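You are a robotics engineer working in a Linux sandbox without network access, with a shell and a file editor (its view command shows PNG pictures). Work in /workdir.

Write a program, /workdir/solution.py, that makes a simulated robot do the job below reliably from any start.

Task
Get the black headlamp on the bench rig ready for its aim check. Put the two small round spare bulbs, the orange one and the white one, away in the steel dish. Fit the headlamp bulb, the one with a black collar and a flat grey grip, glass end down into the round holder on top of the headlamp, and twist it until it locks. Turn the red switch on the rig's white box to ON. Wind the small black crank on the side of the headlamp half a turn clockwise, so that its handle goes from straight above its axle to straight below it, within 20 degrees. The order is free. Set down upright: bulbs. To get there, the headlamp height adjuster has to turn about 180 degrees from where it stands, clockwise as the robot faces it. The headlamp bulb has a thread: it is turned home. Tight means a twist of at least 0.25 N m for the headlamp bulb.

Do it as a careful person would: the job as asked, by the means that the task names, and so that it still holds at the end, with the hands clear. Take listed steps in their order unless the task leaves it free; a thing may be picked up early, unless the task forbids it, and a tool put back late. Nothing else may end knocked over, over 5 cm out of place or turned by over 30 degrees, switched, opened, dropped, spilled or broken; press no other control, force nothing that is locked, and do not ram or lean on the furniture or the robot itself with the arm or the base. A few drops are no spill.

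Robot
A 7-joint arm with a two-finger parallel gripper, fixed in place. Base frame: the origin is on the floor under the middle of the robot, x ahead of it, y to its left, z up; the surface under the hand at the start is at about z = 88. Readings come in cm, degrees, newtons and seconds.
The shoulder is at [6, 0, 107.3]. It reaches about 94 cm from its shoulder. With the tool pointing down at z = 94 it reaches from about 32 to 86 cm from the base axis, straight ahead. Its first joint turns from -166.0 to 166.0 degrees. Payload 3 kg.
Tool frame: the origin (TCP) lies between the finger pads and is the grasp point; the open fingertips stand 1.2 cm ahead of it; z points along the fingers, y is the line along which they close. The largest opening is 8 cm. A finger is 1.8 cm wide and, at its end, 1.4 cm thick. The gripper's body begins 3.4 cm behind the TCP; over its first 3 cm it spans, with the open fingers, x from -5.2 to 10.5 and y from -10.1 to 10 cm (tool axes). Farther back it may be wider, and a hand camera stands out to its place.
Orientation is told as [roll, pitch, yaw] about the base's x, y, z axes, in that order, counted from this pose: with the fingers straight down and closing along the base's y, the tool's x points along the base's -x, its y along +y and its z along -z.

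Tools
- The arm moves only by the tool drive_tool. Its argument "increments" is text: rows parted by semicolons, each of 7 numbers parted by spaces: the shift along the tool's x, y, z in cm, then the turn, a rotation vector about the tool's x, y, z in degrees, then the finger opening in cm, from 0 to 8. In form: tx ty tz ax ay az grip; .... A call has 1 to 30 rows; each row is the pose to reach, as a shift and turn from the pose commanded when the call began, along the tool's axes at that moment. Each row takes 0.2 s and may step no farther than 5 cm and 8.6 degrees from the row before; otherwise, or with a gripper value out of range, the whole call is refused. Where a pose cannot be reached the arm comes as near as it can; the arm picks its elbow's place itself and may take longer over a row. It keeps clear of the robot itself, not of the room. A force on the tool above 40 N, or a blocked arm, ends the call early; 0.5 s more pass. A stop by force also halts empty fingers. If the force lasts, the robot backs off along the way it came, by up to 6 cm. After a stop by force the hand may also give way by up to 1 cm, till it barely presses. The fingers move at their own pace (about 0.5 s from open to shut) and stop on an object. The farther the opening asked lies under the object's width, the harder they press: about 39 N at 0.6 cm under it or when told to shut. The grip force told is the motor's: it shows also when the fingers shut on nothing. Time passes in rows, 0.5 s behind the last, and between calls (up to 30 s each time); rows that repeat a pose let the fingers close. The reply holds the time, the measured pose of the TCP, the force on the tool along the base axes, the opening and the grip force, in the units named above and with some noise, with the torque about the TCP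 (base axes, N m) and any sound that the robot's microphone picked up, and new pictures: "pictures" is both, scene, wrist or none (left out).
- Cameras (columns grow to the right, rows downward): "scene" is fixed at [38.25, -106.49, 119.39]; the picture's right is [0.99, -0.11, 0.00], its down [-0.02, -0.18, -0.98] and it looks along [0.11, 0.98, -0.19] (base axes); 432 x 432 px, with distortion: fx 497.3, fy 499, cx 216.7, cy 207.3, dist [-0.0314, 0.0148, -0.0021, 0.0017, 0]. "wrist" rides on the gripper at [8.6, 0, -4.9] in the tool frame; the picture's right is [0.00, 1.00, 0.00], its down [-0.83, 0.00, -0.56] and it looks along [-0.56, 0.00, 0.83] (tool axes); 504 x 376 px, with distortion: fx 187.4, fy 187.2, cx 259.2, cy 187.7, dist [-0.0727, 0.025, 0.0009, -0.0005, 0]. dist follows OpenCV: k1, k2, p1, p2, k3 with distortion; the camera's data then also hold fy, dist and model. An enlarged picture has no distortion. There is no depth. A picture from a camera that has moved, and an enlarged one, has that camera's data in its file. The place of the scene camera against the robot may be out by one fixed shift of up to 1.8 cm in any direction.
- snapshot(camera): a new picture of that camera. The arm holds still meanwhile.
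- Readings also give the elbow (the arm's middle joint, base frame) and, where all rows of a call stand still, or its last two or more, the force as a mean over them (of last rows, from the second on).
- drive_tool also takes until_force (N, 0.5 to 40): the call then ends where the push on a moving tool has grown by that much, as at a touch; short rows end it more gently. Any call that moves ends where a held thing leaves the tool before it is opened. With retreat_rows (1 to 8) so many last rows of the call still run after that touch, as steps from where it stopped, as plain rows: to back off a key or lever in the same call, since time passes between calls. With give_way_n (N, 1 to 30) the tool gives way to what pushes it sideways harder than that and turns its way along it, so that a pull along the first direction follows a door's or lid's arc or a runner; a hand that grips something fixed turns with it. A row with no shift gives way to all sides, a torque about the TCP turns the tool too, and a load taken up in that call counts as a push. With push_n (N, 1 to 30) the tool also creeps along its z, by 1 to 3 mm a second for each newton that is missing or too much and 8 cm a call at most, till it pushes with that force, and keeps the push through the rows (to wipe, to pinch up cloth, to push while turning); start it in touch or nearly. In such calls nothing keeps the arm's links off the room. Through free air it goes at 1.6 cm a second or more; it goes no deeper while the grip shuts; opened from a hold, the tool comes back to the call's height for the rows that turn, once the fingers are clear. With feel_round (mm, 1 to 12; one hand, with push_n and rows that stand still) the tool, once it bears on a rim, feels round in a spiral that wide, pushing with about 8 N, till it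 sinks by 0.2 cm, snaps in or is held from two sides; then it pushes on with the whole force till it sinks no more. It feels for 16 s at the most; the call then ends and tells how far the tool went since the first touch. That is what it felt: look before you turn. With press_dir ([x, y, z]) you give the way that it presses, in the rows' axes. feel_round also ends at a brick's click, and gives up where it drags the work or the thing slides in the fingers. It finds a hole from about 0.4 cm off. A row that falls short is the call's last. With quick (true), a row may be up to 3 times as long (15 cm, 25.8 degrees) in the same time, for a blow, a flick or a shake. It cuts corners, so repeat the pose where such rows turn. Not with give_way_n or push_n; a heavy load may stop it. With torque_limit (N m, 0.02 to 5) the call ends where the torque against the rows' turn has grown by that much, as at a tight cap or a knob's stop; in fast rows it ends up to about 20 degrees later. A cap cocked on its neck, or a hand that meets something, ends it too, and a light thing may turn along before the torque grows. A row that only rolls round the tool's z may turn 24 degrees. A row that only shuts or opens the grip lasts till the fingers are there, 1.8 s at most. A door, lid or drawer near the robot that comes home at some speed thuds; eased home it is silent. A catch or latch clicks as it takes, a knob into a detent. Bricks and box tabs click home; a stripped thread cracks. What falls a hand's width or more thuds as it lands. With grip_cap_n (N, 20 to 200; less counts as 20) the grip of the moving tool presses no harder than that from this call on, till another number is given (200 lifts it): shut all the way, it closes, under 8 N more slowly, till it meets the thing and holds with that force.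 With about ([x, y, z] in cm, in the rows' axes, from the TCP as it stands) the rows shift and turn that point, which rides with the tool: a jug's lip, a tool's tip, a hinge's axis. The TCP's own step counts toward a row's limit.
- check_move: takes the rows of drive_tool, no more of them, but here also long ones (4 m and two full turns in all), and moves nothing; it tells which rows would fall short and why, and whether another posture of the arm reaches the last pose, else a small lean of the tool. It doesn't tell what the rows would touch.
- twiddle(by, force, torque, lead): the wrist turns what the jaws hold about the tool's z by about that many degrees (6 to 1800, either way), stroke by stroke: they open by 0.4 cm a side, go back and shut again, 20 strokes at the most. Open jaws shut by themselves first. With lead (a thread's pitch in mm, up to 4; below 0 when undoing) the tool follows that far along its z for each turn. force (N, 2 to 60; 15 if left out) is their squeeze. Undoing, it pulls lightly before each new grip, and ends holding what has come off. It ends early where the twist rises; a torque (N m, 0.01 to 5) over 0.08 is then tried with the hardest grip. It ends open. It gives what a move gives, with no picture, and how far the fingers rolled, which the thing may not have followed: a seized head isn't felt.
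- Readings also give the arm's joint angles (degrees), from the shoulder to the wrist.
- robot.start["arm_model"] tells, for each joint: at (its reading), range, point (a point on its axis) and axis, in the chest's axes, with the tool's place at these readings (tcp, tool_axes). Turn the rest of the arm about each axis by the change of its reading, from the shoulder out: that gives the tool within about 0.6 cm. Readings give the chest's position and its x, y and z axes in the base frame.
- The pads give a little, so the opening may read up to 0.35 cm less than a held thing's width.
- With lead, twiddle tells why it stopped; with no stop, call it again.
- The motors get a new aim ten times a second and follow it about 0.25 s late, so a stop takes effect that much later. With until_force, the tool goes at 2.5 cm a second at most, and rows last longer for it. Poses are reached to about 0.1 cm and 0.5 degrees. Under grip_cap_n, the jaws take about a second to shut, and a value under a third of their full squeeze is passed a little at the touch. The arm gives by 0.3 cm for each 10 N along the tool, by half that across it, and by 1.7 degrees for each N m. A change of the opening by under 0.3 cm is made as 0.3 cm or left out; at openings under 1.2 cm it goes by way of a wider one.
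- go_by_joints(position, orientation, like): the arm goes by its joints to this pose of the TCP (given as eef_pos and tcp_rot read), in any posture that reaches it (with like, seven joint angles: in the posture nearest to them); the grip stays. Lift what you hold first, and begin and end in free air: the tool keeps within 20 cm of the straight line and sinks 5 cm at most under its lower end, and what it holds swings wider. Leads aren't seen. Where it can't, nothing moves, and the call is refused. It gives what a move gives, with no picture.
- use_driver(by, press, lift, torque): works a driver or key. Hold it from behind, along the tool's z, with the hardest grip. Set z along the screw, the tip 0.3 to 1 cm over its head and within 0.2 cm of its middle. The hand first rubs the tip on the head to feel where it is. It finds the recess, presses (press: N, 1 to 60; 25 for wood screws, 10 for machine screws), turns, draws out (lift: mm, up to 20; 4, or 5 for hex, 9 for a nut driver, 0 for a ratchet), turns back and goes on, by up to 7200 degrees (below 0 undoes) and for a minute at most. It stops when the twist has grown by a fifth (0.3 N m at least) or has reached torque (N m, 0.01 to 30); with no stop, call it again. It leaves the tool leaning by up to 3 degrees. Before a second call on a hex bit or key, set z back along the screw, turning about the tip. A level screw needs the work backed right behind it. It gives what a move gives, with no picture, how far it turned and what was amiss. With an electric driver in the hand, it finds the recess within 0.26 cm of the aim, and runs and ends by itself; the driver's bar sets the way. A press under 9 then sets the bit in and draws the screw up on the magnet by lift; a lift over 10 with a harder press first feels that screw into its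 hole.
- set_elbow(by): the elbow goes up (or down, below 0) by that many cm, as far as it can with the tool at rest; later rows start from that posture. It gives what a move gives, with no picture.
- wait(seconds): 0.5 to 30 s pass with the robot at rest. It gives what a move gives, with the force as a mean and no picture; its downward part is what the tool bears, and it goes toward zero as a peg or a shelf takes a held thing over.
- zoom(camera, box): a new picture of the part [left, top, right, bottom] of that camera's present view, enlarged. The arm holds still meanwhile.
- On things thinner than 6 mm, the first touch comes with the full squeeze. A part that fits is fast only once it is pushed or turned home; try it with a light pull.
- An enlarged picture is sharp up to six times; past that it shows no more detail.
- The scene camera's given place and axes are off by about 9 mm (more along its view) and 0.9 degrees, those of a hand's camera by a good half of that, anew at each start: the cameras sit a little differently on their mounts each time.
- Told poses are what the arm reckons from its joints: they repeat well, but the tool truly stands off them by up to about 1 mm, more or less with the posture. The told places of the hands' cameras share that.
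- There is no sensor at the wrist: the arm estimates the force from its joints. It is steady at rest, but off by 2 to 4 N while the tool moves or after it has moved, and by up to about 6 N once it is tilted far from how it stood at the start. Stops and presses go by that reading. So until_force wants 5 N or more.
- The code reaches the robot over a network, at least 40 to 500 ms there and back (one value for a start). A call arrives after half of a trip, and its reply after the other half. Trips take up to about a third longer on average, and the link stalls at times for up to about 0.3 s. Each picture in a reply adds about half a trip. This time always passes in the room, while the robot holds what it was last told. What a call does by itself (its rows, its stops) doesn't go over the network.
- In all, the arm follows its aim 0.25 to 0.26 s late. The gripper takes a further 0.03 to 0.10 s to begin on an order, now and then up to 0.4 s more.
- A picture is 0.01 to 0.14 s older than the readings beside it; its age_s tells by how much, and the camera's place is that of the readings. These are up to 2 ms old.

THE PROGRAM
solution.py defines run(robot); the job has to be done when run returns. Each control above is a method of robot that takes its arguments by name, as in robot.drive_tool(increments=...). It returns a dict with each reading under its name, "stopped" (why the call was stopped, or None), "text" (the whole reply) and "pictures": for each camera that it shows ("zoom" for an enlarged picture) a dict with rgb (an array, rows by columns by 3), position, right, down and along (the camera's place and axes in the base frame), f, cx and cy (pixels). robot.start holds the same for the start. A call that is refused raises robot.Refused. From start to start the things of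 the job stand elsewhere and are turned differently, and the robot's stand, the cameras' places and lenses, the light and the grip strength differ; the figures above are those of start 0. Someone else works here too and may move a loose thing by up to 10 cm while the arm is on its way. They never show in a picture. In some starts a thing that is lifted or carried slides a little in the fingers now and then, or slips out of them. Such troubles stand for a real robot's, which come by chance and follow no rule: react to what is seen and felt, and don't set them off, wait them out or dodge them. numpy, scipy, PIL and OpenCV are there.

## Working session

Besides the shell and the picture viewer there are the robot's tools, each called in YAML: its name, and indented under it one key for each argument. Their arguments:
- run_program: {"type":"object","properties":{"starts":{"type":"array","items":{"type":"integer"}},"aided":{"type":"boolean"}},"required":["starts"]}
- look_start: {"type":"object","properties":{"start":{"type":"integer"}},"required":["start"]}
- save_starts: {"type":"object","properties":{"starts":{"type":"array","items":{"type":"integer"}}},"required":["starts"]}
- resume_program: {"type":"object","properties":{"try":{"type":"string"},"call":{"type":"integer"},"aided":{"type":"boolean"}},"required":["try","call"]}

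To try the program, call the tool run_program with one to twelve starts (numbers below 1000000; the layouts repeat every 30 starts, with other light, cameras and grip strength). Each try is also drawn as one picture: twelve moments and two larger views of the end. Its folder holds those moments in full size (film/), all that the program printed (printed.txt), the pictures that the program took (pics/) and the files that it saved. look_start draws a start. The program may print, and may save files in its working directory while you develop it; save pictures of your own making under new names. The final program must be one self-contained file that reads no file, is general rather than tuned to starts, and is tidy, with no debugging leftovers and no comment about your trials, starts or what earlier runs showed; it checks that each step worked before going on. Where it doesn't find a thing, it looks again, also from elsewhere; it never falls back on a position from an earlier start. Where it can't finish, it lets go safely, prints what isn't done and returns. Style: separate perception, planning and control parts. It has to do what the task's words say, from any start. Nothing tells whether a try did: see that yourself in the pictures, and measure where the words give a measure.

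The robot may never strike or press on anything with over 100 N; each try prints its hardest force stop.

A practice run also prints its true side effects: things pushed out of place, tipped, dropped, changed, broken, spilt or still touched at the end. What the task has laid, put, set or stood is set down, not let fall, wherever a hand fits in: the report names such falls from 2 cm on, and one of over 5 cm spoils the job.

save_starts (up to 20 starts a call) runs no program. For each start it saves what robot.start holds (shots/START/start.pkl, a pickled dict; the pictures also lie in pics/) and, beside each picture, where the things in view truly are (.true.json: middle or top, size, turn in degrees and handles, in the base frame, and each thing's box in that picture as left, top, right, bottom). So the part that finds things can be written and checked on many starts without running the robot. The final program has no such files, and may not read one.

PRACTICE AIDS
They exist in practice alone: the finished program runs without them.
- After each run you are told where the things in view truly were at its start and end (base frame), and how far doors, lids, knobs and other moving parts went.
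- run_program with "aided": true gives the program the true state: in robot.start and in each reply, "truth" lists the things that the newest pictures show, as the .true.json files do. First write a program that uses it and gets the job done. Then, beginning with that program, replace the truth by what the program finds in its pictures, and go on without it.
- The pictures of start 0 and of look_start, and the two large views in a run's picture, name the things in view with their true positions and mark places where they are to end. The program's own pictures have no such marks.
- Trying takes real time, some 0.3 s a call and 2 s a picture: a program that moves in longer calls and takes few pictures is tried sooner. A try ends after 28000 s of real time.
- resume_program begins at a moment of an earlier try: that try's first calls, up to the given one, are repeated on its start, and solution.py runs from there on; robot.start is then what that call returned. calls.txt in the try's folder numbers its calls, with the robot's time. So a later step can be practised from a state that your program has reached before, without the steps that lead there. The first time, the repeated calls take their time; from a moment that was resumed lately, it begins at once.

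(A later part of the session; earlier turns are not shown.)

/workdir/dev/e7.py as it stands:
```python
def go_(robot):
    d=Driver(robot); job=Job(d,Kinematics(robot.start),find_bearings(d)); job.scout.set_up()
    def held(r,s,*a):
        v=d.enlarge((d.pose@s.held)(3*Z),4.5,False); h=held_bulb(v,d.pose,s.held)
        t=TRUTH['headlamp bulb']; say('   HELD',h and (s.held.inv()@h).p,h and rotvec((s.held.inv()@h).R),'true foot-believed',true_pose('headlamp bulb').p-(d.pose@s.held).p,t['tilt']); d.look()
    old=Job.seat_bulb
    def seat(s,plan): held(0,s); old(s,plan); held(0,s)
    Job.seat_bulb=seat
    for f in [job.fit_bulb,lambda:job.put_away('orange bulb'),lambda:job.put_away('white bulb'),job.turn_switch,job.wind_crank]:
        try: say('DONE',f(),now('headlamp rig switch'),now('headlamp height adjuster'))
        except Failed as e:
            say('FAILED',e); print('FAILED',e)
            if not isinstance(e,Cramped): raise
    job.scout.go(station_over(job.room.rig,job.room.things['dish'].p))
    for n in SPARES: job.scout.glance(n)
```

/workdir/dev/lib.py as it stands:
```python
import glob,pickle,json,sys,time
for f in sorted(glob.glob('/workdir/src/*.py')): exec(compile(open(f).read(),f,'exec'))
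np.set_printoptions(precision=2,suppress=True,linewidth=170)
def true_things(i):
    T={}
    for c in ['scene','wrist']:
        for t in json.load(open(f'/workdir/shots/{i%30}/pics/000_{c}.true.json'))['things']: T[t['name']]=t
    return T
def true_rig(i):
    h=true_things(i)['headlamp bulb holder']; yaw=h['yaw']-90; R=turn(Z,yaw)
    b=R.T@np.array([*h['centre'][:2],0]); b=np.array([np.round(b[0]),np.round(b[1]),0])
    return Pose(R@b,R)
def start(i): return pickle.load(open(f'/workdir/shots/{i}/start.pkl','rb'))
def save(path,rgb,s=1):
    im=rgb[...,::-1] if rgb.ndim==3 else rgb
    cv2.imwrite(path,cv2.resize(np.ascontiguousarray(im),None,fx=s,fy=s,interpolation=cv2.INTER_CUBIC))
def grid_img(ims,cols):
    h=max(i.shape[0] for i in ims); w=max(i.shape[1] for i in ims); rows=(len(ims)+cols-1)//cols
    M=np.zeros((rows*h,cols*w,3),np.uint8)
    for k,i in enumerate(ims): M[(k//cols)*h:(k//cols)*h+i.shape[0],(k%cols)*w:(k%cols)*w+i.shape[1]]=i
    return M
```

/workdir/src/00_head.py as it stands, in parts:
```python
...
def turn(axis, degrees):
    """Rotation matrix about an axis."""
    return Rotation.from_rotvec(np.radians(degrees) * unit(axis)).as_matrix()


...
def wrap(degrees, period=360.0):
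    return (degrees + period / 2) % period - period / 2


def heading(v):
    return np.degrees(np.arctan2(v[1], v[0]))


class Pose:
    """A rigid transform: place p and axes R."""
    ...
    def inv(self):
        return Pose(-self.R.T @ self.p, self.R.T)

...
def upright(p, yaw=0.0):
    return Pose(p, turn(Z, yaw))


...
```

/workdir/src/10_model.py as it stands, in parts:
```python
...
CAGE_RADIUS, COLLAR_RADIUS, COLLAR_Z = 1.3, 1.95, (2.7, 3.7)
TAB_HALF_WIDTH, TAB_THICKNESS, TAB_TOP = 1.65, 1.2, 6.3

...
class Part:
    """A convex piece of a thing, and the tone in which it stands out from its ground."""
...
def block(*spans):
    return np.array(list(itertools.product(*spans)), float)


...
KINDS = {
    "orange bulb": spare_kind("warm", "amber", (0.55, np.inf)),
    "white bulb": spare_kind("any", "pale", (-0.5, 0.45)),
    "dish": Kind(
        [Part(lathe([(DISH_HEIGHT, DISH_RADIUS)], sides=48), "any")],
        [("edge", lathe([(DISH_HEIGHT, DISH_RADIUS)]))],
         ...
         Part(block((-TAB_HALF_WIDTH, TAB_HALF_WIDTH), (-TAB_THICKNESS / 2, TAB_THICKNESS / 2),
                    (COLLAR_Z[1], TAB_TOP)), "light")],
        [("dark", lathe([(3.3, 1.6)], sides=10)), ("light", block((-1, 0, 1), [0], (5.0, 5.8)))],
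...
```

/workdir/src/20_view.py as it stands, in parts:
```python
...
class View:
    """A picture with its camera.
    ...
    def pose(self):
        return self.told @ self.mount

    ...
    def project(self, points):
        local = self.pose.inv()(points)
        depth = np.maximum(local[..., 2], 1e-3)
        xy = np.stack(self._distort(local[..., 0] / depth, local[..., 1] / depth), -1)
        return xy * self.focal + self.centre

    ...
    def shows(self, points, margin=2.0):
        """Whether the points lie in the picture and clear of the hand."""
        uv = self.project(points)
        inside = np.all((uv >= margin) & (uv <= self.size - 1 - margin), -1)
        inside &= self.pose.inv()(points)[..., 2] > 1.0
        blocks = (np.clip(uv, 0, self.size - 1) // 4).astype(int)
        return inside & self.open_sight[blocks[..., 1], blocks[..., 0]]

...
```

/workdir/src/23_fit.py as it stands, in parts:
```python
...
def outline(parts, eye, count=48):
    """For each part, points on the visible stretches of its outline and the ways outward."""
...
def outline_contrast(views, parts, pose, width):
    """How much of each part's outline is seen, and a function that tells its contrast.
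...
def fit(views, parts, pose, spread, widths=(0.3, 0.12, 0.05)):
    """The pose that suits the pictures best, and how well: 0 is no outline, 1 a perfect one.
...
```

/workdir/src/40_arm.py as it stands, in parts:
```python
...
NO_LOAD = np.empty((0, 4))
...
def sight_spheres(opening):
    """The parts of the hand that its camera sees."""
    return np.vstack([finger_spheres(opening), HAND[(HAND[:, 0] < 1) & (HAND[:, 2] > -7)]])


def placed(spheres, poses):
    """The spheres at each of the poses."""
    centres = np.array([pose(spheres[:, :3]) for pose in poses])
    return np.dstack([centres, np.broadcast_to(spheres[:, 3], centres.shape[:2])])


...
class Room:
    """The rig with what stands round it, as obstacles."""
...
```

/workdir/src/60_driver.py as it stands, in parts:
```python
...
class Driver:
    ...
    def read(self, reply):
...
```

run_program:
  starts: [0,2,5,11]
  aided: true

```text
start 0: the program ran to its end; ended at 224 s after 117 calls; force stops 0; side effects: none; picture: runs/009_start0/film.png
truly, at the start (base frame, cm): indicator bulb middle [35.2, 2.7, 89.2], turned 111.0 degrees; steel parts dish middle [48.9, -34.2, 90.1], turned -159.0 degrees; brake light bulb middle [64.3, -1.9, 89.2], turned 85.0 degrees; headlamp bulb holder middle [82.0, -15.0, 106.4], turned 90.0 degrees; headlamp rig switch middle [66.7, -49.0, 96.0], turned to 0.0 degrees (shut 0.0, open 90.0); headlamp height adjuster middle [65.6, -16.0, 101.3], turned to -0.0 degrees (shut 0.0, open 360.0); headlamp bulb middle [50.0, -20.0, 91.1], turned -90.0 degrees; headlamp reflector middle [79.3, -24.4, 99.0], turned to -0.0 degrees (shut 0.0, open 360.0); alternator load dial middle [61.7, 9.5, 97.0], turned to 0.0 degrees (shut 0.0, open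 120.0)
truly, at the end (base frame, cm): indicator bulb middle [35.2, 2.7, 89.2], turned 111.0 degrees; steel parts dish middle [48.9, -34.2, 90.1], turned -159.0 degrees; brake light bulb middle [64.3, -1.9, 89.2], turned 85.0 degrees; headlamp bulb holder middle [82.0, -15.0, 106.4], turned 90.0 degrees; headlamp rig switch middle [66.7, -49.0, 96.0], turned to 0.0 degrees (shut 0.0, open 90.0); headlamp height adjuster middle [65.6, -16.0, 101.3], turned to -0.0 degrees (shut 0.0, open 360.0); headlamp bulb middle [50.0, -20.0, 91.1], turned -90.0 degrees; headlamp reflector middle [79.3, -24.4, 99.0], turned to -0.0 degrees (shut 0.0, open 360.0); alternator load dial middle [61.7, 9.5, 97.0], turned to 0.0 degrees (shut 0.0, open 120.0); alternator rig switch middle [61.7, 19.0, 97.0], turned to 0.0 degrees (shut 0.0, open 90.0); belt tension knob middle [61.7, 19.0, 106.0], turned to -0.0 degrees (shut 0.0, open 90.0)
truly, parts that move: headlamp rig switch turns from 0 (shut) to 90 (open) degrees: 0 at the start, 0 to 0 on the way, 0 at the end; headlamp height adjuster turns from 0 (shut) to 360 (open) degrees: -0 at the start, -0 to -0 on the way, -0 at the end; headlamp reflector turns from 0 (shut) to 360 (open) degrees: -0 at the start, -0 to -0 on the way, -0 at the end; alternator load dial turns from 0 (shut) to 120 (open) degrees: 0 at the start, 0 to 0 on the way, 0 at the end; battery load tester load 10 s button slides from 0 (shut) to 6 (open) mm: -0 at the start, -0 to -0 on the way, -0 at the end; belt tension knob turns from 0 (shut) to 90 (open) degrees: -0 at the start, -0 to -0 on the way, -0 at the end; alternator rig switch turns from 0 (shut) to 90 (open) degrees: 0 at the start, 0 to 0 on the way, 0 at the end; rig alternator pulley turns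 from 0 (shut) to 360 (open) degrees: 0 at the start, 0 to 0 on the way, 0 at the end
FAILED the headlamp bulb is not where it seemed to be
EXC <run_path>.Failed: the headlamp bulb is not where it seemed to be

start 2: the program ran to its end; ended at 222 s after 117 calls; force stops 0; side effects: none; picture: runs/009_start2/film.png
truly, at the start (base frame, cm): indicator bulb middle [35.1, 29.5, 89.2], turned -45.0 degrees; steel parts dish middle [53.6, 14.4, 90.1], turned 167.0 degrees; brake light bulb middle [15.6, 45.7, 89.2], turned 135.0 degrees; headlamp bulb holder middle [61.5, 54.4, 106.4], turned 135.0 degrees; headlamp rig switch middle [74.7, 19.6, 96.0], turned to 0.0 degrees (shut 0.0, open 90.0); headlamp height adjuster middle [50.6, 42.1, 101.3], turned to -0.0 degrees (shut 0.0, open 360.0); headlamp bulb middle [42.4, 28.3, 91.1], turned -45.0 degrees
truly, at the end (base frame, cm): indicator bulb middle [35.1, 29.5, 89.2], turned -45.0 degrees; steel parts dish middle [53.6, 14.4, 90.1], turned 167.0 degrees; brake light bulb middle [15.6, 45.7, 89.2], turned 135.0 degrees; headlamp bulb holder middle [61.5, 54.4, 106.4], turned 135.0 degrees; headlamp rig switch middle [74.7, 19.6, 96.0], turned to 0.0 degrees (shut 0.0, open 90.0); headlamp height adjuster middle [50.6, 42.1, 101.3], turned to -0.0 degrees (shut 0.0, open 360.0); headlamp bulb middle [42.4, 28.3, 91.1], turned -45.0 degrees; headlamp reflector middle [66.2, 45.9, 99.0], turned to -0.0 degrees (shut 0.0, open 360.0); alternator load dial middle [29.8, 57.4, 97.0], turned to 0.0 degrees (shut 0.0, open 120.0); pulley drawer middle [51.7, 23.5, 68.7], slid to 0.0 (shut 0.0, open 40.0); alternator rig switch middle [23.1, 64.1, 97.0], turned to 0.0 degrees (shut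 0.0, open 90.0); belt tension knob middle [23.1, 64.1, 106.0], turned to -0.0 degrees (shut 0.0, open 90.0)
truly, parts that move: headlamp rig switch turns from 0 (shut) to 90 (open) degrees: 0 at the start, 0 to 0 on the way, 0 at the end; headlamp height adjuster turns from 0 (shut) to 360 (open) degrees: -0 at the start, -0 to -0 on the way, -0 at the end; headlamp reflector turns from 0 (shut) to 360 (open) degrees: -0 at the start, -0 to -0 on the way, -0 at the end; battery load tester load 10 s button slides from 0 (shut) to 6 (open) mm: -0 at the start, -0 to -0 on the way, -0 at the end; pulley drawer slides from 0 (shut) to 400 (open) mm: 0 at the start, 0 to 0 on the way, 0 at the end; alternator load dial turns from 0 (shut) to 120 (open) degrees: 0 at the start, 0 to 0 on the way, 0 at the end; belt tension knob turns from 0 (shut) to 90 (open) degrees: -0 at the start, -0 to -0 on the way, -0 at the end; alternator rig switch turns from 0 (shut) to 90 (open) degrees: 0 at the start, 0 to 0 on the way, 0 at the end
FAILED the headlamp bulb is not where it seemed to be
EXC <run_path>.Failed: the headlamp bulb is not where it seemed to be

start 5: the program ran to its end; ended at 308 s after 123 calls; force stops 0; side effects: none; picture: runs/009_start5/film.png
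truly, at the start (base frame, cm): indicator bulb middle [31.8, 69.3, 89.2], turned -168.0 degrees; steel parts dish middle [32.7, 17.7, 90.1], turned 88.0 degrees; brake light bulb middle [53.6, 66.5, 89.2], turned 101.0 degrees; headlamp bulb holder middle [72.0, 50.0, 106.4], turned 90.0 degrees; headlamp rig switch middle [56.7, 16.0, 96.0], turned to 0.0 degrees (shut 0.0, open 90.0); headlamp height adjuster middle [55.6, 49.0, 101.3], turned to -0.0 degrees (shut 0.0, open 360.0); battery load tester load 10 s button middle [57.2, -13.0, 98.0], slid to -0.0 (shut 0.0, open 0.6)
truly, at the end (base frame, cm): indicator bulb middle [31.8, 69.3, 89.2], turned -168.0 degrees; steel parts dish middle [32.7, 17.7, 90.1], turned 88.0 degrees; brake light bulb middle [53.6, 66.5, 89.2], turned 101.0 degrees; headlamp bulb holder middle [72.0, 50.0, 106.4], turned 90.0 degrees; headlamp height adjuster middle [55.6, 49.0, 101.3], turned to -0.0 degrees (shut 0.0, open 360.0); headlamp bulb middle [40.0, 45.0, 91.1], turned -90.0 degrees; headlamp reflector middle [69.3, 40.6, 99.0], turned to -0.0 degrees (shut 0.0, open 360.0); alternator load dial middle [51.7, 74.5, 97.0], turned to 0.0 degrees (shut 0.0, open 120.0); pulley drawer middle [43.2, 35.0, 68.7], slid to 0.0 (shut 0.0, open 40.0); idler pulley middle [30.6, 54.3, 67.1], turned -91.0 degrees; alternator rig switch middle [51.7, 84.0, 97.0], turned to 0.0 degrees (shut 0.0, open 90.0); belt tension knob middle [51.7, 84.0, 106.0], turned to -0.0 degrees (shut 0.0, open 90.0)
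truly, parts that move: headlamp rig switch turns from 0 (shut) to 90 (open) degrees: 0 at the start, 0 to 0 on the way, 0 at the end; headlamp height adjuster turns from 0 (shut) to 360 (open) degrees: -0 at the start, -0 to -0 on the way, -0 at the end; battery load tester load 10 s button slides from 0 (shut) to 6 (open) mm: -0 at the start, -0 to -0 on the way, -0 at the end; headlamp reflector turns from 0 (shut) to 360 (open) degrees: -0 at the start, -0 to -0 on the way, -0 at the end; alternator load dial turns from 0 (shut) to 120 (open) degrees: 0 at the start, 0 to 0 on the way, 0 at the end; pulley drawer slides from 0 (shut) to 400 (open) mm: 0 at the start, 0 to 0 on the way, 0 at the end; belt tension knob turns from 0 (shut) to 90 (open) degrees: -0 at the start, -0 to -0 on the way, -0 at the end; alternator rig switch turns from 0 (shut) to 90 (open) degrees: 0 at the start, 0 to 0 on the way, 0 at the end
FAILED the headlamp bulb is not where it seemed to be
EXC <run_path>.Failed: the headlamp bulb is not where it seemed to be

start 11: the program ran to its end; ended at 231 s after 120 calls; force stops 0; side effects: none; picture: runs/009_start11/film.png
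truly, at the start (base frame, cm): indicator bulb middle [49.1, 14.7, 89.2], turned -162.0 degrees; steel parts dish middle [68.7, 5.4, 90.1], turned -6.0 degrees; brake light bulb middle [34.8, 44.1, 89.2], turned -46.0 degrees; headlamp bulb holder middle [61.5, 47.4, 106.4], turned 135.0 degrees; headlamp rig switch middle [74.7, 12.5, 96.0], turned to 0.0 degrees (shut 0.0, open 90.0); headlamp height adjuster middle [50.6, 35.1, 101.3], turned to -0.0 degrees (shut 0.0, open 360.0); headlamp bulb middle [42.4, 21.2, 91.1], turned -45.0 degrees; headlamp reflector middle [66.2, 38.8, 99.0], turned to -0.0 degrees (shut 0.0, open 360.0)
truly, at the end (base frame, cm): indicator bulb middle [49.1, 14.7, 89.2], turned -162.0 degrees; steel parts dish middle [68.7, 5.4, 90.1], turned -6.0 degrees; brake light bulb middle [34.8, 44.1, 89.2], turned -46.0 degrees; headlamp bulb holder middle [61.5, 47.4, 106.4], turned 135.0 degrees; headlamp rig switch middle [74.7, 12.5, 96.0], turned to 0.0 degrees (shut 0.0, open 90.0); headlamp height adjuster middle [50.6, 35.1, 101.3], turned to -0.0 degrees (shut 0.0, open 360.0); headlamp bulb middle [42.4, 21.2, 91.1], turned -45.0 degrees; headlamp reflector middle [66.2, 38.8, 99.0], turned to -0.0 degrees (shut 0.0, open 360.0); alternator load dial middle [29.8, 50.3, 97.0], turned to 0.0 degrees (shut 0.0, open 120.0); pulley drawer middle [51.7, 16.4, 68.7], slid to 0.0 (shut 0.0, open 40.0); alternator rig switch middle [23.1, 57.1, 97.0], turned to 0.0 degrees (shut 0.0, open 90.0); belt tension knob middle [23.1, 57.1, 106.0], turned to -0.0 degrees (shut 0.0, open 90.0)
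truly, parts that move: headlamp rig switch turns from 0 (shut) to 90 (open) degrees: 0 at the start, 0 to 0 on the way, 0 at the end; headlamp height adjuster turns from 0 (shut) to 360 (open) degrees: -0 at the start, -0 to -0 on the way, -0 at the end; headlamp reflector turns from 0 (shut) to 360 (open) degrees: -0 at the start, -0 to -0 on the way, -0 at the end; belt tension knob turns from 0 (shut) to 90 (open) degrees: -0 at the start, -0 to -0 on the way, -0 at the end; alternator load dial turns from 0 (shut) to 120 (open) degrees: 0 at the start, 0 to 0 on the way, 0 at the end; alternator rig switch turns from 0 (shut) to 90 (open) degrees: 0 at the start, 0 to 0 on the way, 0 at the end; battery load tester load 10 s button slides from 0 (shut) to 6 (open) mm: -0 at the start, -0 to -0 on the way, -0 at the end; pulley drawer slides from 0 (shut) to 400 (open) mm: 0 at the start, 0 to 0 on the way, 0 at the end
FAILED the headlamp bulb is not where it seemed to be
EXC <run_path>.Failed: the headlamp bulb is not where it seemed to be
```

```bash
cd /workdir; grep -v '/go/begin' runs/009_start0/out.txt | cut -c1-200 | head -50
```

```text
0 0s __init__ st [ 48.78 -21.06 123.79] az0 l0 F [0. 0. 0.] T [0. 0. 0.] g 7.99 0.1
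1 2s find_bearings dr [ 44.07 -19.08 130.96] az-23 l28 F [ 1.  1. -0.] T [-0.03 -0.04 -0.21] g 7.99 0.1
3 4s find_bearings dr [ 21.46 -42.91 131.02] az-63 l28 F [0. 3. 0.] T [-0.15  0.04 -0.08] g 7.99 0.1
5 7s find_bearings dr [ 44.09 -19.04 130.99] az-23 l28 F [-0.  3.  2.] T [-0.28 -0.07 -0.24] g 7.99 0.0
   RIG err [-0.41  0.12  0.  ] 0.77
    calibrate_mount  [] 404
   RIG err [-0.01  0.12  0.  ] -0.01
    measure_rig  [0.71, 0.66] 
   RIG err [0.04 0.03 0.  ] -0.20
    recognise orange bulb [0.63, 0.22, 0.2, 0.19] 
   NOTE orange bulb [-47.35  18.76  89.22] 112 err [ 0.13 -0.04  0.  ] 0 tilt 0
    recognise white bulb [0.72, 0.51, 0.43, 0.37] 
   NOTE white bulb [-17.63  14.16  89.22] 87 err [-0.04 -0.06  0.  ] 1 tilt 0
    recognise dish [0.62, 0.3, 0.29, 0.3] 
   NOTE dish [-33.   -19.25  88.  ] 0 err [-0.11 -0.06  0.  ] -21 tilt 0
    recognise headlamp bulb [0.58, 0.11, 0.19, 0.19] 
   NOTE headlamp bulb [-32.02  -5.16  88.  ] 90 err [0.02 0.   0.  ] 0 tilt 0
    plan ['fit_bulb', 'bulb_lean_costs'] c0.0 cl1.6
    plan ['fit_bulb', 'bulb_lean_costs'] c0.0 cl2.0
    plan ['fit_bulb', 'bulb_lean_costs'] c0.3 cl1.6
    plan ['fit_bulb', 'bulb_lean_costs'] c0.7 cl1.9
    plan ['fit_bulb', 'bulb_lean_costs'] c0.9 cl1.7
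    plan ['close_in', 'begin'] c0.6 cl2.0
29 64s fit_bulb/close_in/begin/travel dr [-32.08  -5.2  100.46] az90 l20 F [ 1.  2. -0.] T [-0.32  0.05 -0.24] g 7.99 0.0
    recognise headlamp bulb [0.36] 
    recognise headlamp bulb [0.25, 0.43, 0.07, 0.31, 0.16, 0.14] 
   NOTE headlamp bulb None None 
    recognise headlamp bulb [0.26, 0.14, 0.26, 0.17, 0.12, 0.2] 
   NOTE headlamp bulb None None 
    recognise headlamp bulb [0.58, 0.21, 0.08, 0.19] 
   NOTE headlamp bulb [-32.    -5.12  88.  ] 92 err [-0.02  0.03  0.  ] 2 tilt 0
    plan ['close_in', 'begin'] c0.6 cl2.0
52 106s fit_bulb/close_in/begin/travel dr [-32.04  -5.14 100.44] az92 l20 F [0. 3. 0.] T [-0.37 -0.13 -0.2 ] g 7.99 0.1
    recognise headlamp bulb [0.32] 
    recognise headlamp bulb [0.26, 0.13, 0.29, 0.41, 0.22, 0.16] 
   NOTE headlamp bulb None None 
    recognise headlamp bulb [0.26, 0.19, 0.26, 0.19, 0.28, 0.15] 
   NOTE headlamp bulb None None 
    recognise headlamp bulb [0.59, 0.19, 0.17, 0.16] 
   NOTE headlamp bulb [-32.04  -5.17  88.  ] 89 err [ 0.03 -0.01  0.  ] -1 tilt 0
    plan ['close_in', 'begin'] c0.6 cl2.0
73 145s fit_bulb/close_in/begin/travel dr [-32.08  -5.18 100.42] az89 l20 F [1. 3. 0.] T [-0.61  0.1  -0.21] g 7.99 0.1
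    recognise headlamp bulb [0.36] 
    recognise headlamp bulb [0.23, 0.33, 0.44, 0.2, 0.17, 0.07] 
   NOTE headlamp bulb None None 
    recognise headlamp bulb [0.27, 0.15, 0.27, 0.16, 0.21, 0.12] 
   NOTE headlamp bulb None None 
    recognise headlamp bulb [0.57, 0.08, 0.21, 0.19] 
   NOTE headlamp bulb [-32.03  -5.18  88.  ] 91 err [ 0.04 -0.    0.  ] 0 tilt 0
    plan ['close_in', 'begin'] c0.6 cl2.0
```

```bash
cd /workdir; cat > dev/data.py <<'E'
exec(open('/workdir/dev/lib.py').read())
import os
TN={'orange bulb':'indicator bulb','white bulb':'brake light bulb','dish':'steel parts dish','headlamp bulb':'headlamp bulb'}
def true_pose(n,T):
    t=T[TN[n]]; c=np.array(t['centre']); c[2]=t['foot_top_z'][0]
    if KINDS[n].rest_height: return upright(c+1.2*turn(Z,t['yaw'])@X+1.22*Z,t['yaw'])
    return upright(c,t['yaw'])
def perr(n,P,T):
    Q=true_pose(n,T); e=Q.inv()@P; return e.p,wrap(heading(e.R[:,0]),360 if KINDS[n].rest_height else 180) if n!='dish' else 0
class Data:
    def __init__(s,path):
        path=path if path.startswith('/') else '/workdir/runs/'+path
        s.i=int(path.split('start')[-1]); s.L=pickle.load(open(path+'/log.pkl','rb')); s.rig=true_rig(s.i)
        m=s.L[-1]['mount']; s.mount=Pose(*m); s.room=Room(s.rig,np.array([6,0,107.3]))
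    def view(s,l,with_load=True):
        pic=dict(l['pic'],rgb=cv2.imdecode(l['pic']['rgb'],1)); t=Pose(*l['tool'])
        sp=np.vstack([sight_spheres(l['gap']),l['load'] if with_load and l['load'] is not None else NO_LOAD])
        v=View(pic,s.mount,placed(sp,[t])[0]); v.truth=l['truth']; v.tool=t; v.t=l['t']; v.n=l['n']; v.tag=l['tag']; v.gap=l['gap']; return v
    def views(s,tag,cam=None,with_load=True):
        return [s.view(l,with_load) for l in s.L if tag in l['tag'] and l['cam']!='scene' and (cam is None or l['cam']==cam)]
    def at(s,n,with_load=True): return s.view([l for l in s.L if l['n']==n and l['cam']!='scene'][0],with_load)
def draw(v,parts,pose,s=1,g=0.75):
    im=cv2.resize(np.clip(255*(v.rgb/255.)**g,0,255).astype(np.uint8),None,fx=s,fy=s,interpolation=cv2.INTER_AREA if s<1 else cv2.INTER_LINEAR)
    for P,_ in (outline(parts,pose.inv()(v.pose.p)) if pose is not None else []):
        if len(P):
            for uv,ok in zip((v.project(pose(P))+.5)*s-.5,v.shows(pose(P))): cv2.circle(im,tuple(np.round(uv*16).astype(int).tolist()),16,(0,255,0) if ok else (255,0,0),-1,cv2.LINE_AA,4)
    return im
E
cat > /tmp/t.py <<'E'
exec(open('/workdir/dev/data.py').read())
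ims=[]
for i in [0,2,5,11]:
    D=Data('009_start%d'%i); zs=D.views('glance','zoom'); k=KINDS['headlamp bulb']
    for z in zs[:1]:
        Q=true_pose('headlamp bulb',z.truth); P,q=fit([z],k.parts,Q,(.4,.4,0,0,0,12)); print(perr('headlamp bulb',P,z.truth),q,outline_contrast([z],k.parts,P,.05)[1](np.zeros((1,6))))
        ims.append(draw(z,k.parts,P,1.2))
save('/tmp/a.png',grid_img(ims,2))
E
python3 /tmp/t.py
```

```text
(array([0.05, 0.06, 0.  ]), np.float64(-1.1482726142880466)) 0.37994694826371683 [[0.67 0.23]]
(array([ 0.09, -0.11,  0.  ]), np.float64(0.3641455983491255)) 0.30740014177494535 [[0.57 0.21]]
(array([0.06, 0.11, 0.  ]), np.float64(-2.3006286950000288)) 0.28086765385798823 [[0.61 0.13]]
(array([0.12, 0.08, 0.  ]), np.float64(-1.8159617075139352)) 0.37589385171787854 [[0.61 0.24]]
```

View /tmp/a.png

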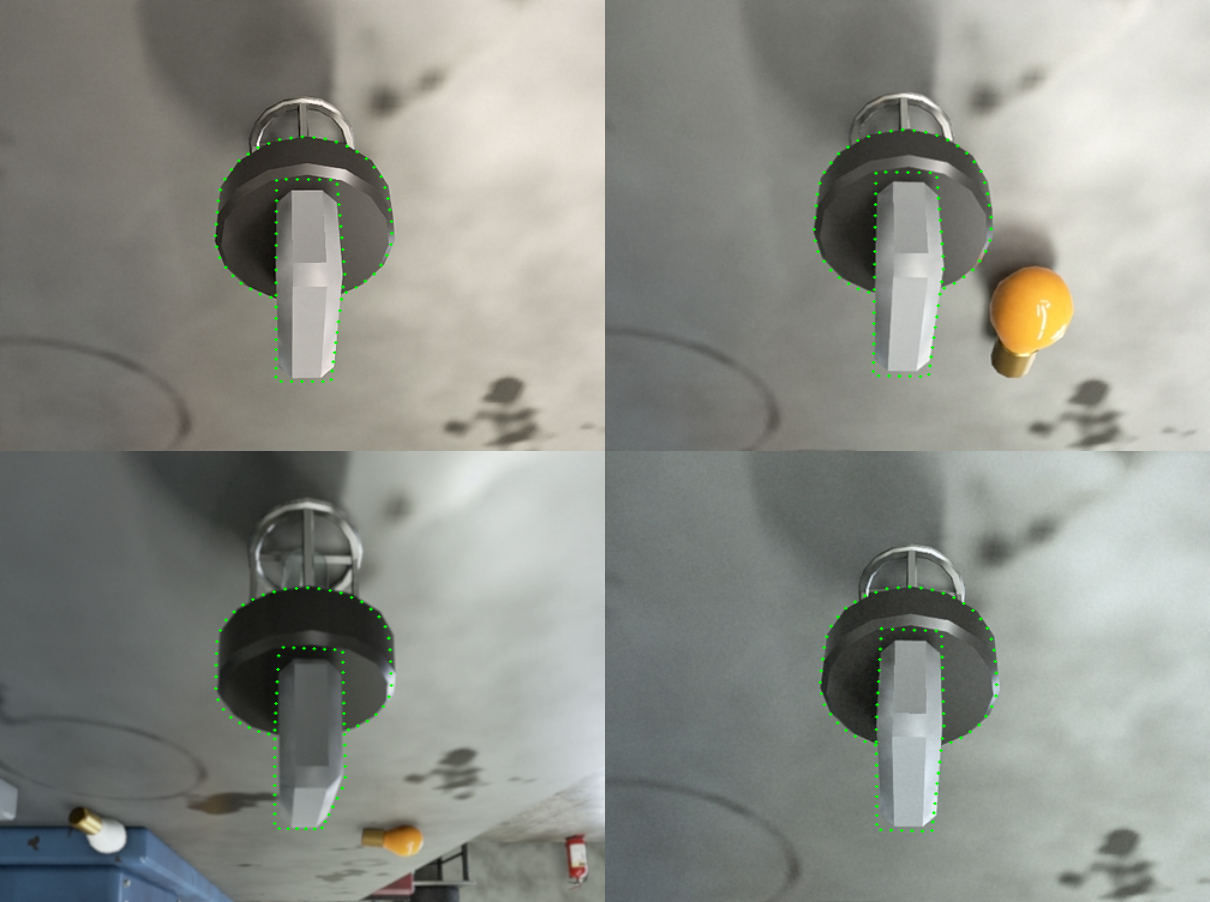

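```bash
cd /workdir; cat > /tmp/t.py <<'E'
exec(open('/workdir/dev/data.py').read())
def tab(w,top,c,t=.6): 
    return np.vstack([block((-w,w),(c-t,t-c),(3.7,top-c)),block((c-w,w-c),(-t,t),(3.7,top-c)),block((c-w,w-c),(c-t,t-c),[top])])
S=[]
k=KINDS['headlamp bulb']
for i in [0,2,5,11]:
    D=Data('009_start%d'%i); z=D.views('glance','zoom')[0]
    Q=true_pose('headlamp bulb',z.truth); P,q=fit([z],k.parts[:1],Q,(.2,.2,0,0,0,0)); S.append((z,P)); print(perr('headlamp bulb',P,z.truth))
for w in (1.45,1.55,1.65):
  for top in (6.2,6.3):
    for c in (.1,.25):
      for t in (.55,.6):
        parts=[k.parts[0],Part(tab(w,top,c,t),'any')]
        print(w,top,c,t,np.array([outline_contrast([z],parts,P,.05)[1](np.zeros((1,6)))[0,1] for z,P in S]))
E
python3 /tmp/t.py
```

```text
(array([0.06, 0.03, 0.  ]), np.float64(0.0))
(array([ 0.11, -0.12,  0.  ]), np.float64(0.0))
(array([0.07, 0.09, 0.  ]), np.float64(0.0))
(array([0.12, 0.07, 0.  ]), np.float64(0.0))
1.45 6.2 0.1 0.55 [0.45 0.46 0.36 0.4 ]
1.45 6.2 0.1 0.6 [0.53 0.54 0.37 0.51]
1.45 6.2 0.25 0.55 [0.42 0.39 0.39 0.38]
1.45 6.2 0.25 0.6 [0.54 0.52 0.31 0.51]
1.45 6.3 0.1 0.55 [0.47 0.48 0.4  0.42]
1.45 6.3 0.1 0.6 [0.53 0.54 0.39 0.52]
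1.45 6.3 0.25 0.55 [0.44 0.41 0.37 0.38]
1.45 6.3 0.25 0.6 [0.53 0.53 0.33 0.5 ]
1.55 6.2 0.1 0.55 [0.45 0.45 0.35 0.39]
1.55 6.2 0.1 0.6 [0.51 0.51 0.39 0.49]
1.55 6.2 0.25 0.55 [0.41 0.37 0.36 0.34]
1.55 6.2 0.25 0.6 [0.5  0.5  0.33 0.48]
1.55 6.3 0.1 0.55 [0.48 0.49 0.39 0.42]
1.55 6.3 0.1 0.6 [0.51 0.52 0.4  0.5 ]
1.55 6.3 0.25 0.55 [0.42 0.39 0.35 0.35]
1.55 6.3 0.25 0.6 [0.52 0.5  0.37 0.48]
1.65 6.2 0.1 0.55 [0.48 0.49 0.38 0.44]
1.65 6.2 0.1 0.6 [0.53 0.54 0.43 0.51]
1.65 6.2 0.25 0.55 [0.43 0.4  0.4  0.36]
1.65 6.2 0.25 0.6 [0.52 0.51 0.39 0.49]
1.65 6.3 0.1 0.55 [0.49 0.49 0.41 0.45]
1.65 6.3 0.1 0.6 [0.53 0.52 0.44 0.5 ]
1.65 6.3 0.25 0.55 [0.47 0.46 0.4  0.4 ]
1.65 6.3 0.25 0.6 [0.54 0.55 0.43 0.53]
```

```bash
cd /workdir; sed -i 's/(COLLAR_Z\[1\], TAB_TOP)), "light")\]/(COLLAR_Z[1], TAB_TOP)), "any", 0.5)]/; s/TAB_HALF_WIDTH, TAB_THICKNESS, TAB_TOP = 1.65/TAB_HALF_WIDTH, TAB_THICKNESS, TAB_TOP = 1.6/' src/10_model.py; cat src/*.py dev/tools.py dev/e7.py > solution.py
```

```text
(no output)
```

run_program:
  starts: [0,5,11]
  aided: true

```text
start 0: the program ran to its end; ended at 97 s after 52 calls; force stops 0; side effects: headlamp bulb is still touched; picture: runs/010_start0/film.png
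truly, at the start (base frame, cm): indicator bulb middle [35.2, 2.7, 89.2], turned 111.0 degrees; steel parts dish middle [48.9, -34.2, 90.1], turned -159.0 degrees; brake light bulb middle [64.3, -1.9, 89.2], turned 85.0 degrees; headlamp bulb holder middle [82.0, -15.0, 106.4], turned 90.0 degrees; headlamp rig switch middle [66.7, -49.0, 96.0], turned to 0.0 degrees (shut 0.0, open 90.0); headlamp height adjuster middle [65.6, -16.0, 101.3], turned to -0.0 degrees (shut 0.0, open 360.0); headlamp bulb middle [50.0, -20.0, 91.1], turned -90.0 degrees; headlamp reflector middle [79.3, -24.4, 99.0], turned to -0.0 degrees (shut 0.0, open 360.0); alternator load dial middle [61.7, 9.5, 97.0], turned to 0.0 degrees (shut 0.0, open 120.0)
truly, at the end (base frame, cm): indicator bulb middle [35.2, 2.7, 89.2], turned 111.0 degrees; steel parts dish middle [48.9, -34.2, 90.1], turned -159.0 degrees; brake light bulb middle [64.3, -1.9, 89.2], turned 85.0 degrees; headlamp bulb holder middle [82.0, -15.0, 106.4], turned 90.0 degrees; headlamp rig switch middle [66.7, -49.0, 96.0], turned to 0.0 degrees (shut 0.0, open 90.0); headlamp height adjuster middle [65.6, -16.0, 101.3], turned to -0.0 degrees (shut 0.0, open 360.0); headlamp bulb middle [82.0, -15.0, 108.5], turned 132.0 degrees; headlamp reflector middle [79.3, -24.4, 99.0], turned to -0.0 degrees (shut 0.0, open 360.0); alternator load dial middle [61.7, 9.5, 97.0], turned to 0.0 degrees (shut 0.0, open 120.0); belt tension knob middle [61.7, 19.0, 106.0], turned to -0.0 degrees (shut 0.0, open 90.0); alternator rig switch middle [61.7, 19.0, 97.0], turned to 0.0 degrees (shut 0.0, open 90.0)
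truly, parts that move: headlamp rig switch turns from 0 (shut) to 90 (open) degrees: 0 at the start, 0 to 0 on the way, 0 at the end; headlamp height adjuster turns from 0 (shut) to 360 (open) degrees: -0 at the start, -0 to -0 on the way, -0 at the end; headlamp reflector turns from 0 (shut) to 360 (open) degrees: -0 at the start, -0 to -0 on the way, -0 at the end; alternator load dial turns from 0 (shut) to 120 (open) degrees: 0 at the start, 0 to 0 on the way, 0 at the end; battery load tester load 10 s button slides from 0 (shut) to 6 (open) mm: -0 at the start, -0 to -0 on the way, -0 at the end; belt tension knob turns from 0 (shut) to 90 (open) degrees: -0 at the start, -0 to -0 on the way, -0 at the end; alternator rig switch turns from 0 (shut) to 90 (open) degrees: 0 at the start, 0 to 0 on the way, 0 at the end; rig alternator pulley turns from 0 (shut) to 360 (open) degrees: 0 at the start, 0 to 0 on the way, 0 at the end
FAILED the headlamp bulb did not lock
EXC <run_path>.Failed: the headlamp bulb did not lock

start 5: the program ran to its end; ended at 181 s after 73 calls; force stops 0; side effects: none; picture: runs/010_start5/film.png
truly, at the start (base frame, cm): indicator bulb middle [31.8, 69.3, 89.2], turned -168.0 degrees; steel parts dish middle [32.7, 17.7, 90.1], turned 88.0 degrees; brake light bulb middle [53.6, 66.5, 89.2], turned 101.0 degrees; headlamp bulb holder middle [72.0, 50.0, 106.4], turned 90.0 degrees; headlamp rig switch middle [56.7, 16.0, 96.0], turned to 0.0 degrees (shut 0.0, open 90.0); headlamp height adjuster middle [55.6, 49.0, 101.3], turned to -0.0 degrees (shut 0.0, open 360.0); battery load tester load 10 s button middle [57.2, -13.0, 98.0], slid to -0.0 (shut 0.0, open 0.6)
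truly, at the end (base frame, cm): indicator bulb middle [35.4, 19.6, 90.6], turned -153.0 degrees; steel parts dish middle [32.7, 17.7, 90.1], turned 89.0 degrees; brake light bulb middle [53.6, 66.5, 89.2], turned 101.0 degrees; headlamp rig switch middle [56.7, 16.0, 96.0], turned to 0.0 degrees (shut 0.0, open 90.0); headlamp height adjuster middle [55.6, 49.0, 101.3], turned to -0.0 degrees (shut 0.0, open 360.0); alternator load dial middle [51.7, 74.5, 97.0], turned to 0.0 degrees (shut 0.0, open 120.0); belt tension knob middle [51.7, 84.0, 106.0], turned to -0.0 degrees (shut 0.0, open 90.0); headlamp reflector middle [69.3, 40.6, 99.0], turned to -0.0 degrees (shut 0.0, open 360.0); bulb drawer middle [43.2, 87.0, 68.7], slid to 0.0 (shut 0.0, open 40.0); idler pulley middle [30.6, 54.3, 67.1], turned -91.0 degrees; pulley drawer middle [43.2, 35.0, 68.7], slid to 0.0 (shut 0.0, open 40.0); belt guard middle [56.0, 111.7, 102.3], turned to 0.0 degrees (shut 0.0, open 100.0)
truly, parts that move: headlamp rig switch turns from 0 (shut) to 90 (open) degrees: 0 at the start, 0 to 0 on the way, 0 at the end; headlamp height adjuster turns from 0 (shut) to 360 (open) degrees: -0 at the start, -0 to -0 on the way, -0 at the end; battery load tester load 10 s button slides from 0 (shut) to 6 (open) mm: -0 at the start, -0 to -0 on the way, -0 at the end; headlamp reflector turns from 0 (shut) to 360 (open) degrees: -0 at the start, -0 to -0 on the way, -0 at the end; alternator load dial turns from 0 (shut) to 120 (open) degrees: 0 at the start, 0 to 0 on the way, 0 at the end; pulley drawer slides from 0 (shut) to 400 (open) mm: 0 at the start, 0 to 0 on the way, 0 at the end; belt tension knob turns from 0 (shut) to 90 (open) degrees: -0 at the start, -0 to -0 on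 the way, -0 at the end; alternator rig switch turns from 0 (shut) to 90 (open) degrees: 0 at the start, 0 to 0 on the way, 0 at the end
FAILED the hand met something on its way in
EXC <run_path>.Failed: the hand met something on its way in

start 11: the program ran to its end; ended at 263 s after 129 calls; force stops 0; side effects: none; picture: runs/010_start11/film.png
truly, at the start (base frame, cm): indicator bulb middle [49.1, 14.7, 89.2], turned -162.0 degrees; steel parts dish middle [68.7, 5.4, 90.1], turned -6.0 degrees; brake light bulb middle [34.8, 44.1, 89.2], turned -46.0 degrees; headlamp bulb holder middle [61.5, 47.4, 106.4], turned 135.0 degrees; headlamp rig switch middle [74.7, 12.5, 96.0], turned to 0.0 degrees (shut 0.0, open 90.0); headlamp height adjuster middle [50.6, 35.1, 101.3], turned to -0.0 degrees (shut 0.0, open 360.0); headlamp bulb middle [42.4, 21.2, 91.1], turned -45.0 degrees; headlamp reflector middle [66.2, 38.8, 99.0], turned to -0.0 degrees (shut 0.0, open 360.0)
truly, at the end (base frame, cm): indicator bulb middle [66.1, 4.0, 90.6], turned 29.0 degrees; steel parts dish middle [68.7, 5.4, 90.1], turned -6.0 degrees; brake light bulb middle [70.8, 4.3, 90.6], turned -77.0 degrees; headlamp bulb holder middle [61.5, 47.4, 106.4], turned 135.0 degrees; headlamp rig switch middle [74.7, 12.5, 96.0], turned to 90.0 degrees (shut 0.0, open 90.0); headlamp height adjuster middle [50.6, 35.1, 96.7], turned to 181.6 degrees (shut 0.0, open 360.0); battery load tester red lead middle [82.2, -16.5, 88.5]; battery load tester load 10 s button middle [95.6, -7.6, 98.0], slid to -0.0 (shut 0.0, open 0.6); headlamp reflector middle [66.2, 38.8, 99.0], turned to 0.2 degrees (shut 0.0, open 360.0); pulley drawer middle [51.7, 16.4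, 68.7], slid to 0.0 (shut 0.0, open 40.0); headlamp bulb middle [61.5, 47.4, 108.4], turned -174.0 degrees
truly, parts that move: headlamp rig switch turns from 0 (shut) to 90 (open) degrees: 0 at the start, 0 to 90 on the way, 90 at the end; headlamp height adjuster turns from 0 (shut) to 360 (open) degrees: -0 at the start, -0.3 to 181.6 on the way, 181.6 at the end; headlamp reflector turns from 0 (shut) to 360 (open) degrees: -0 at the start, -0 to 0.2 on the way, 0.2 at the end; belt tension knob turns from 0 (shut) to 90 (open) degrees: -0 at the start, -0 to -0 on the way, -0 at the end; alternator load dial turns from 0 (shut) to 120 (open) degrees: 0 at the start, 0 to 0 on the way, 0 at the end; alternator rig switch turns from 0 (shut) to 90 (open) degrees: 0 at the start, 0 to 0 on the way, 0 at the end; battery load tester load 10 s button slides from 0 (shut) to 6 (open) mm: -0 at the start, -0 to -0 on the way, -0 at the end; pulley drawer slides from 0 (shut) to 400 (open) mm: 0 at the start, 0 to 0 on the way, 0 at the end
```

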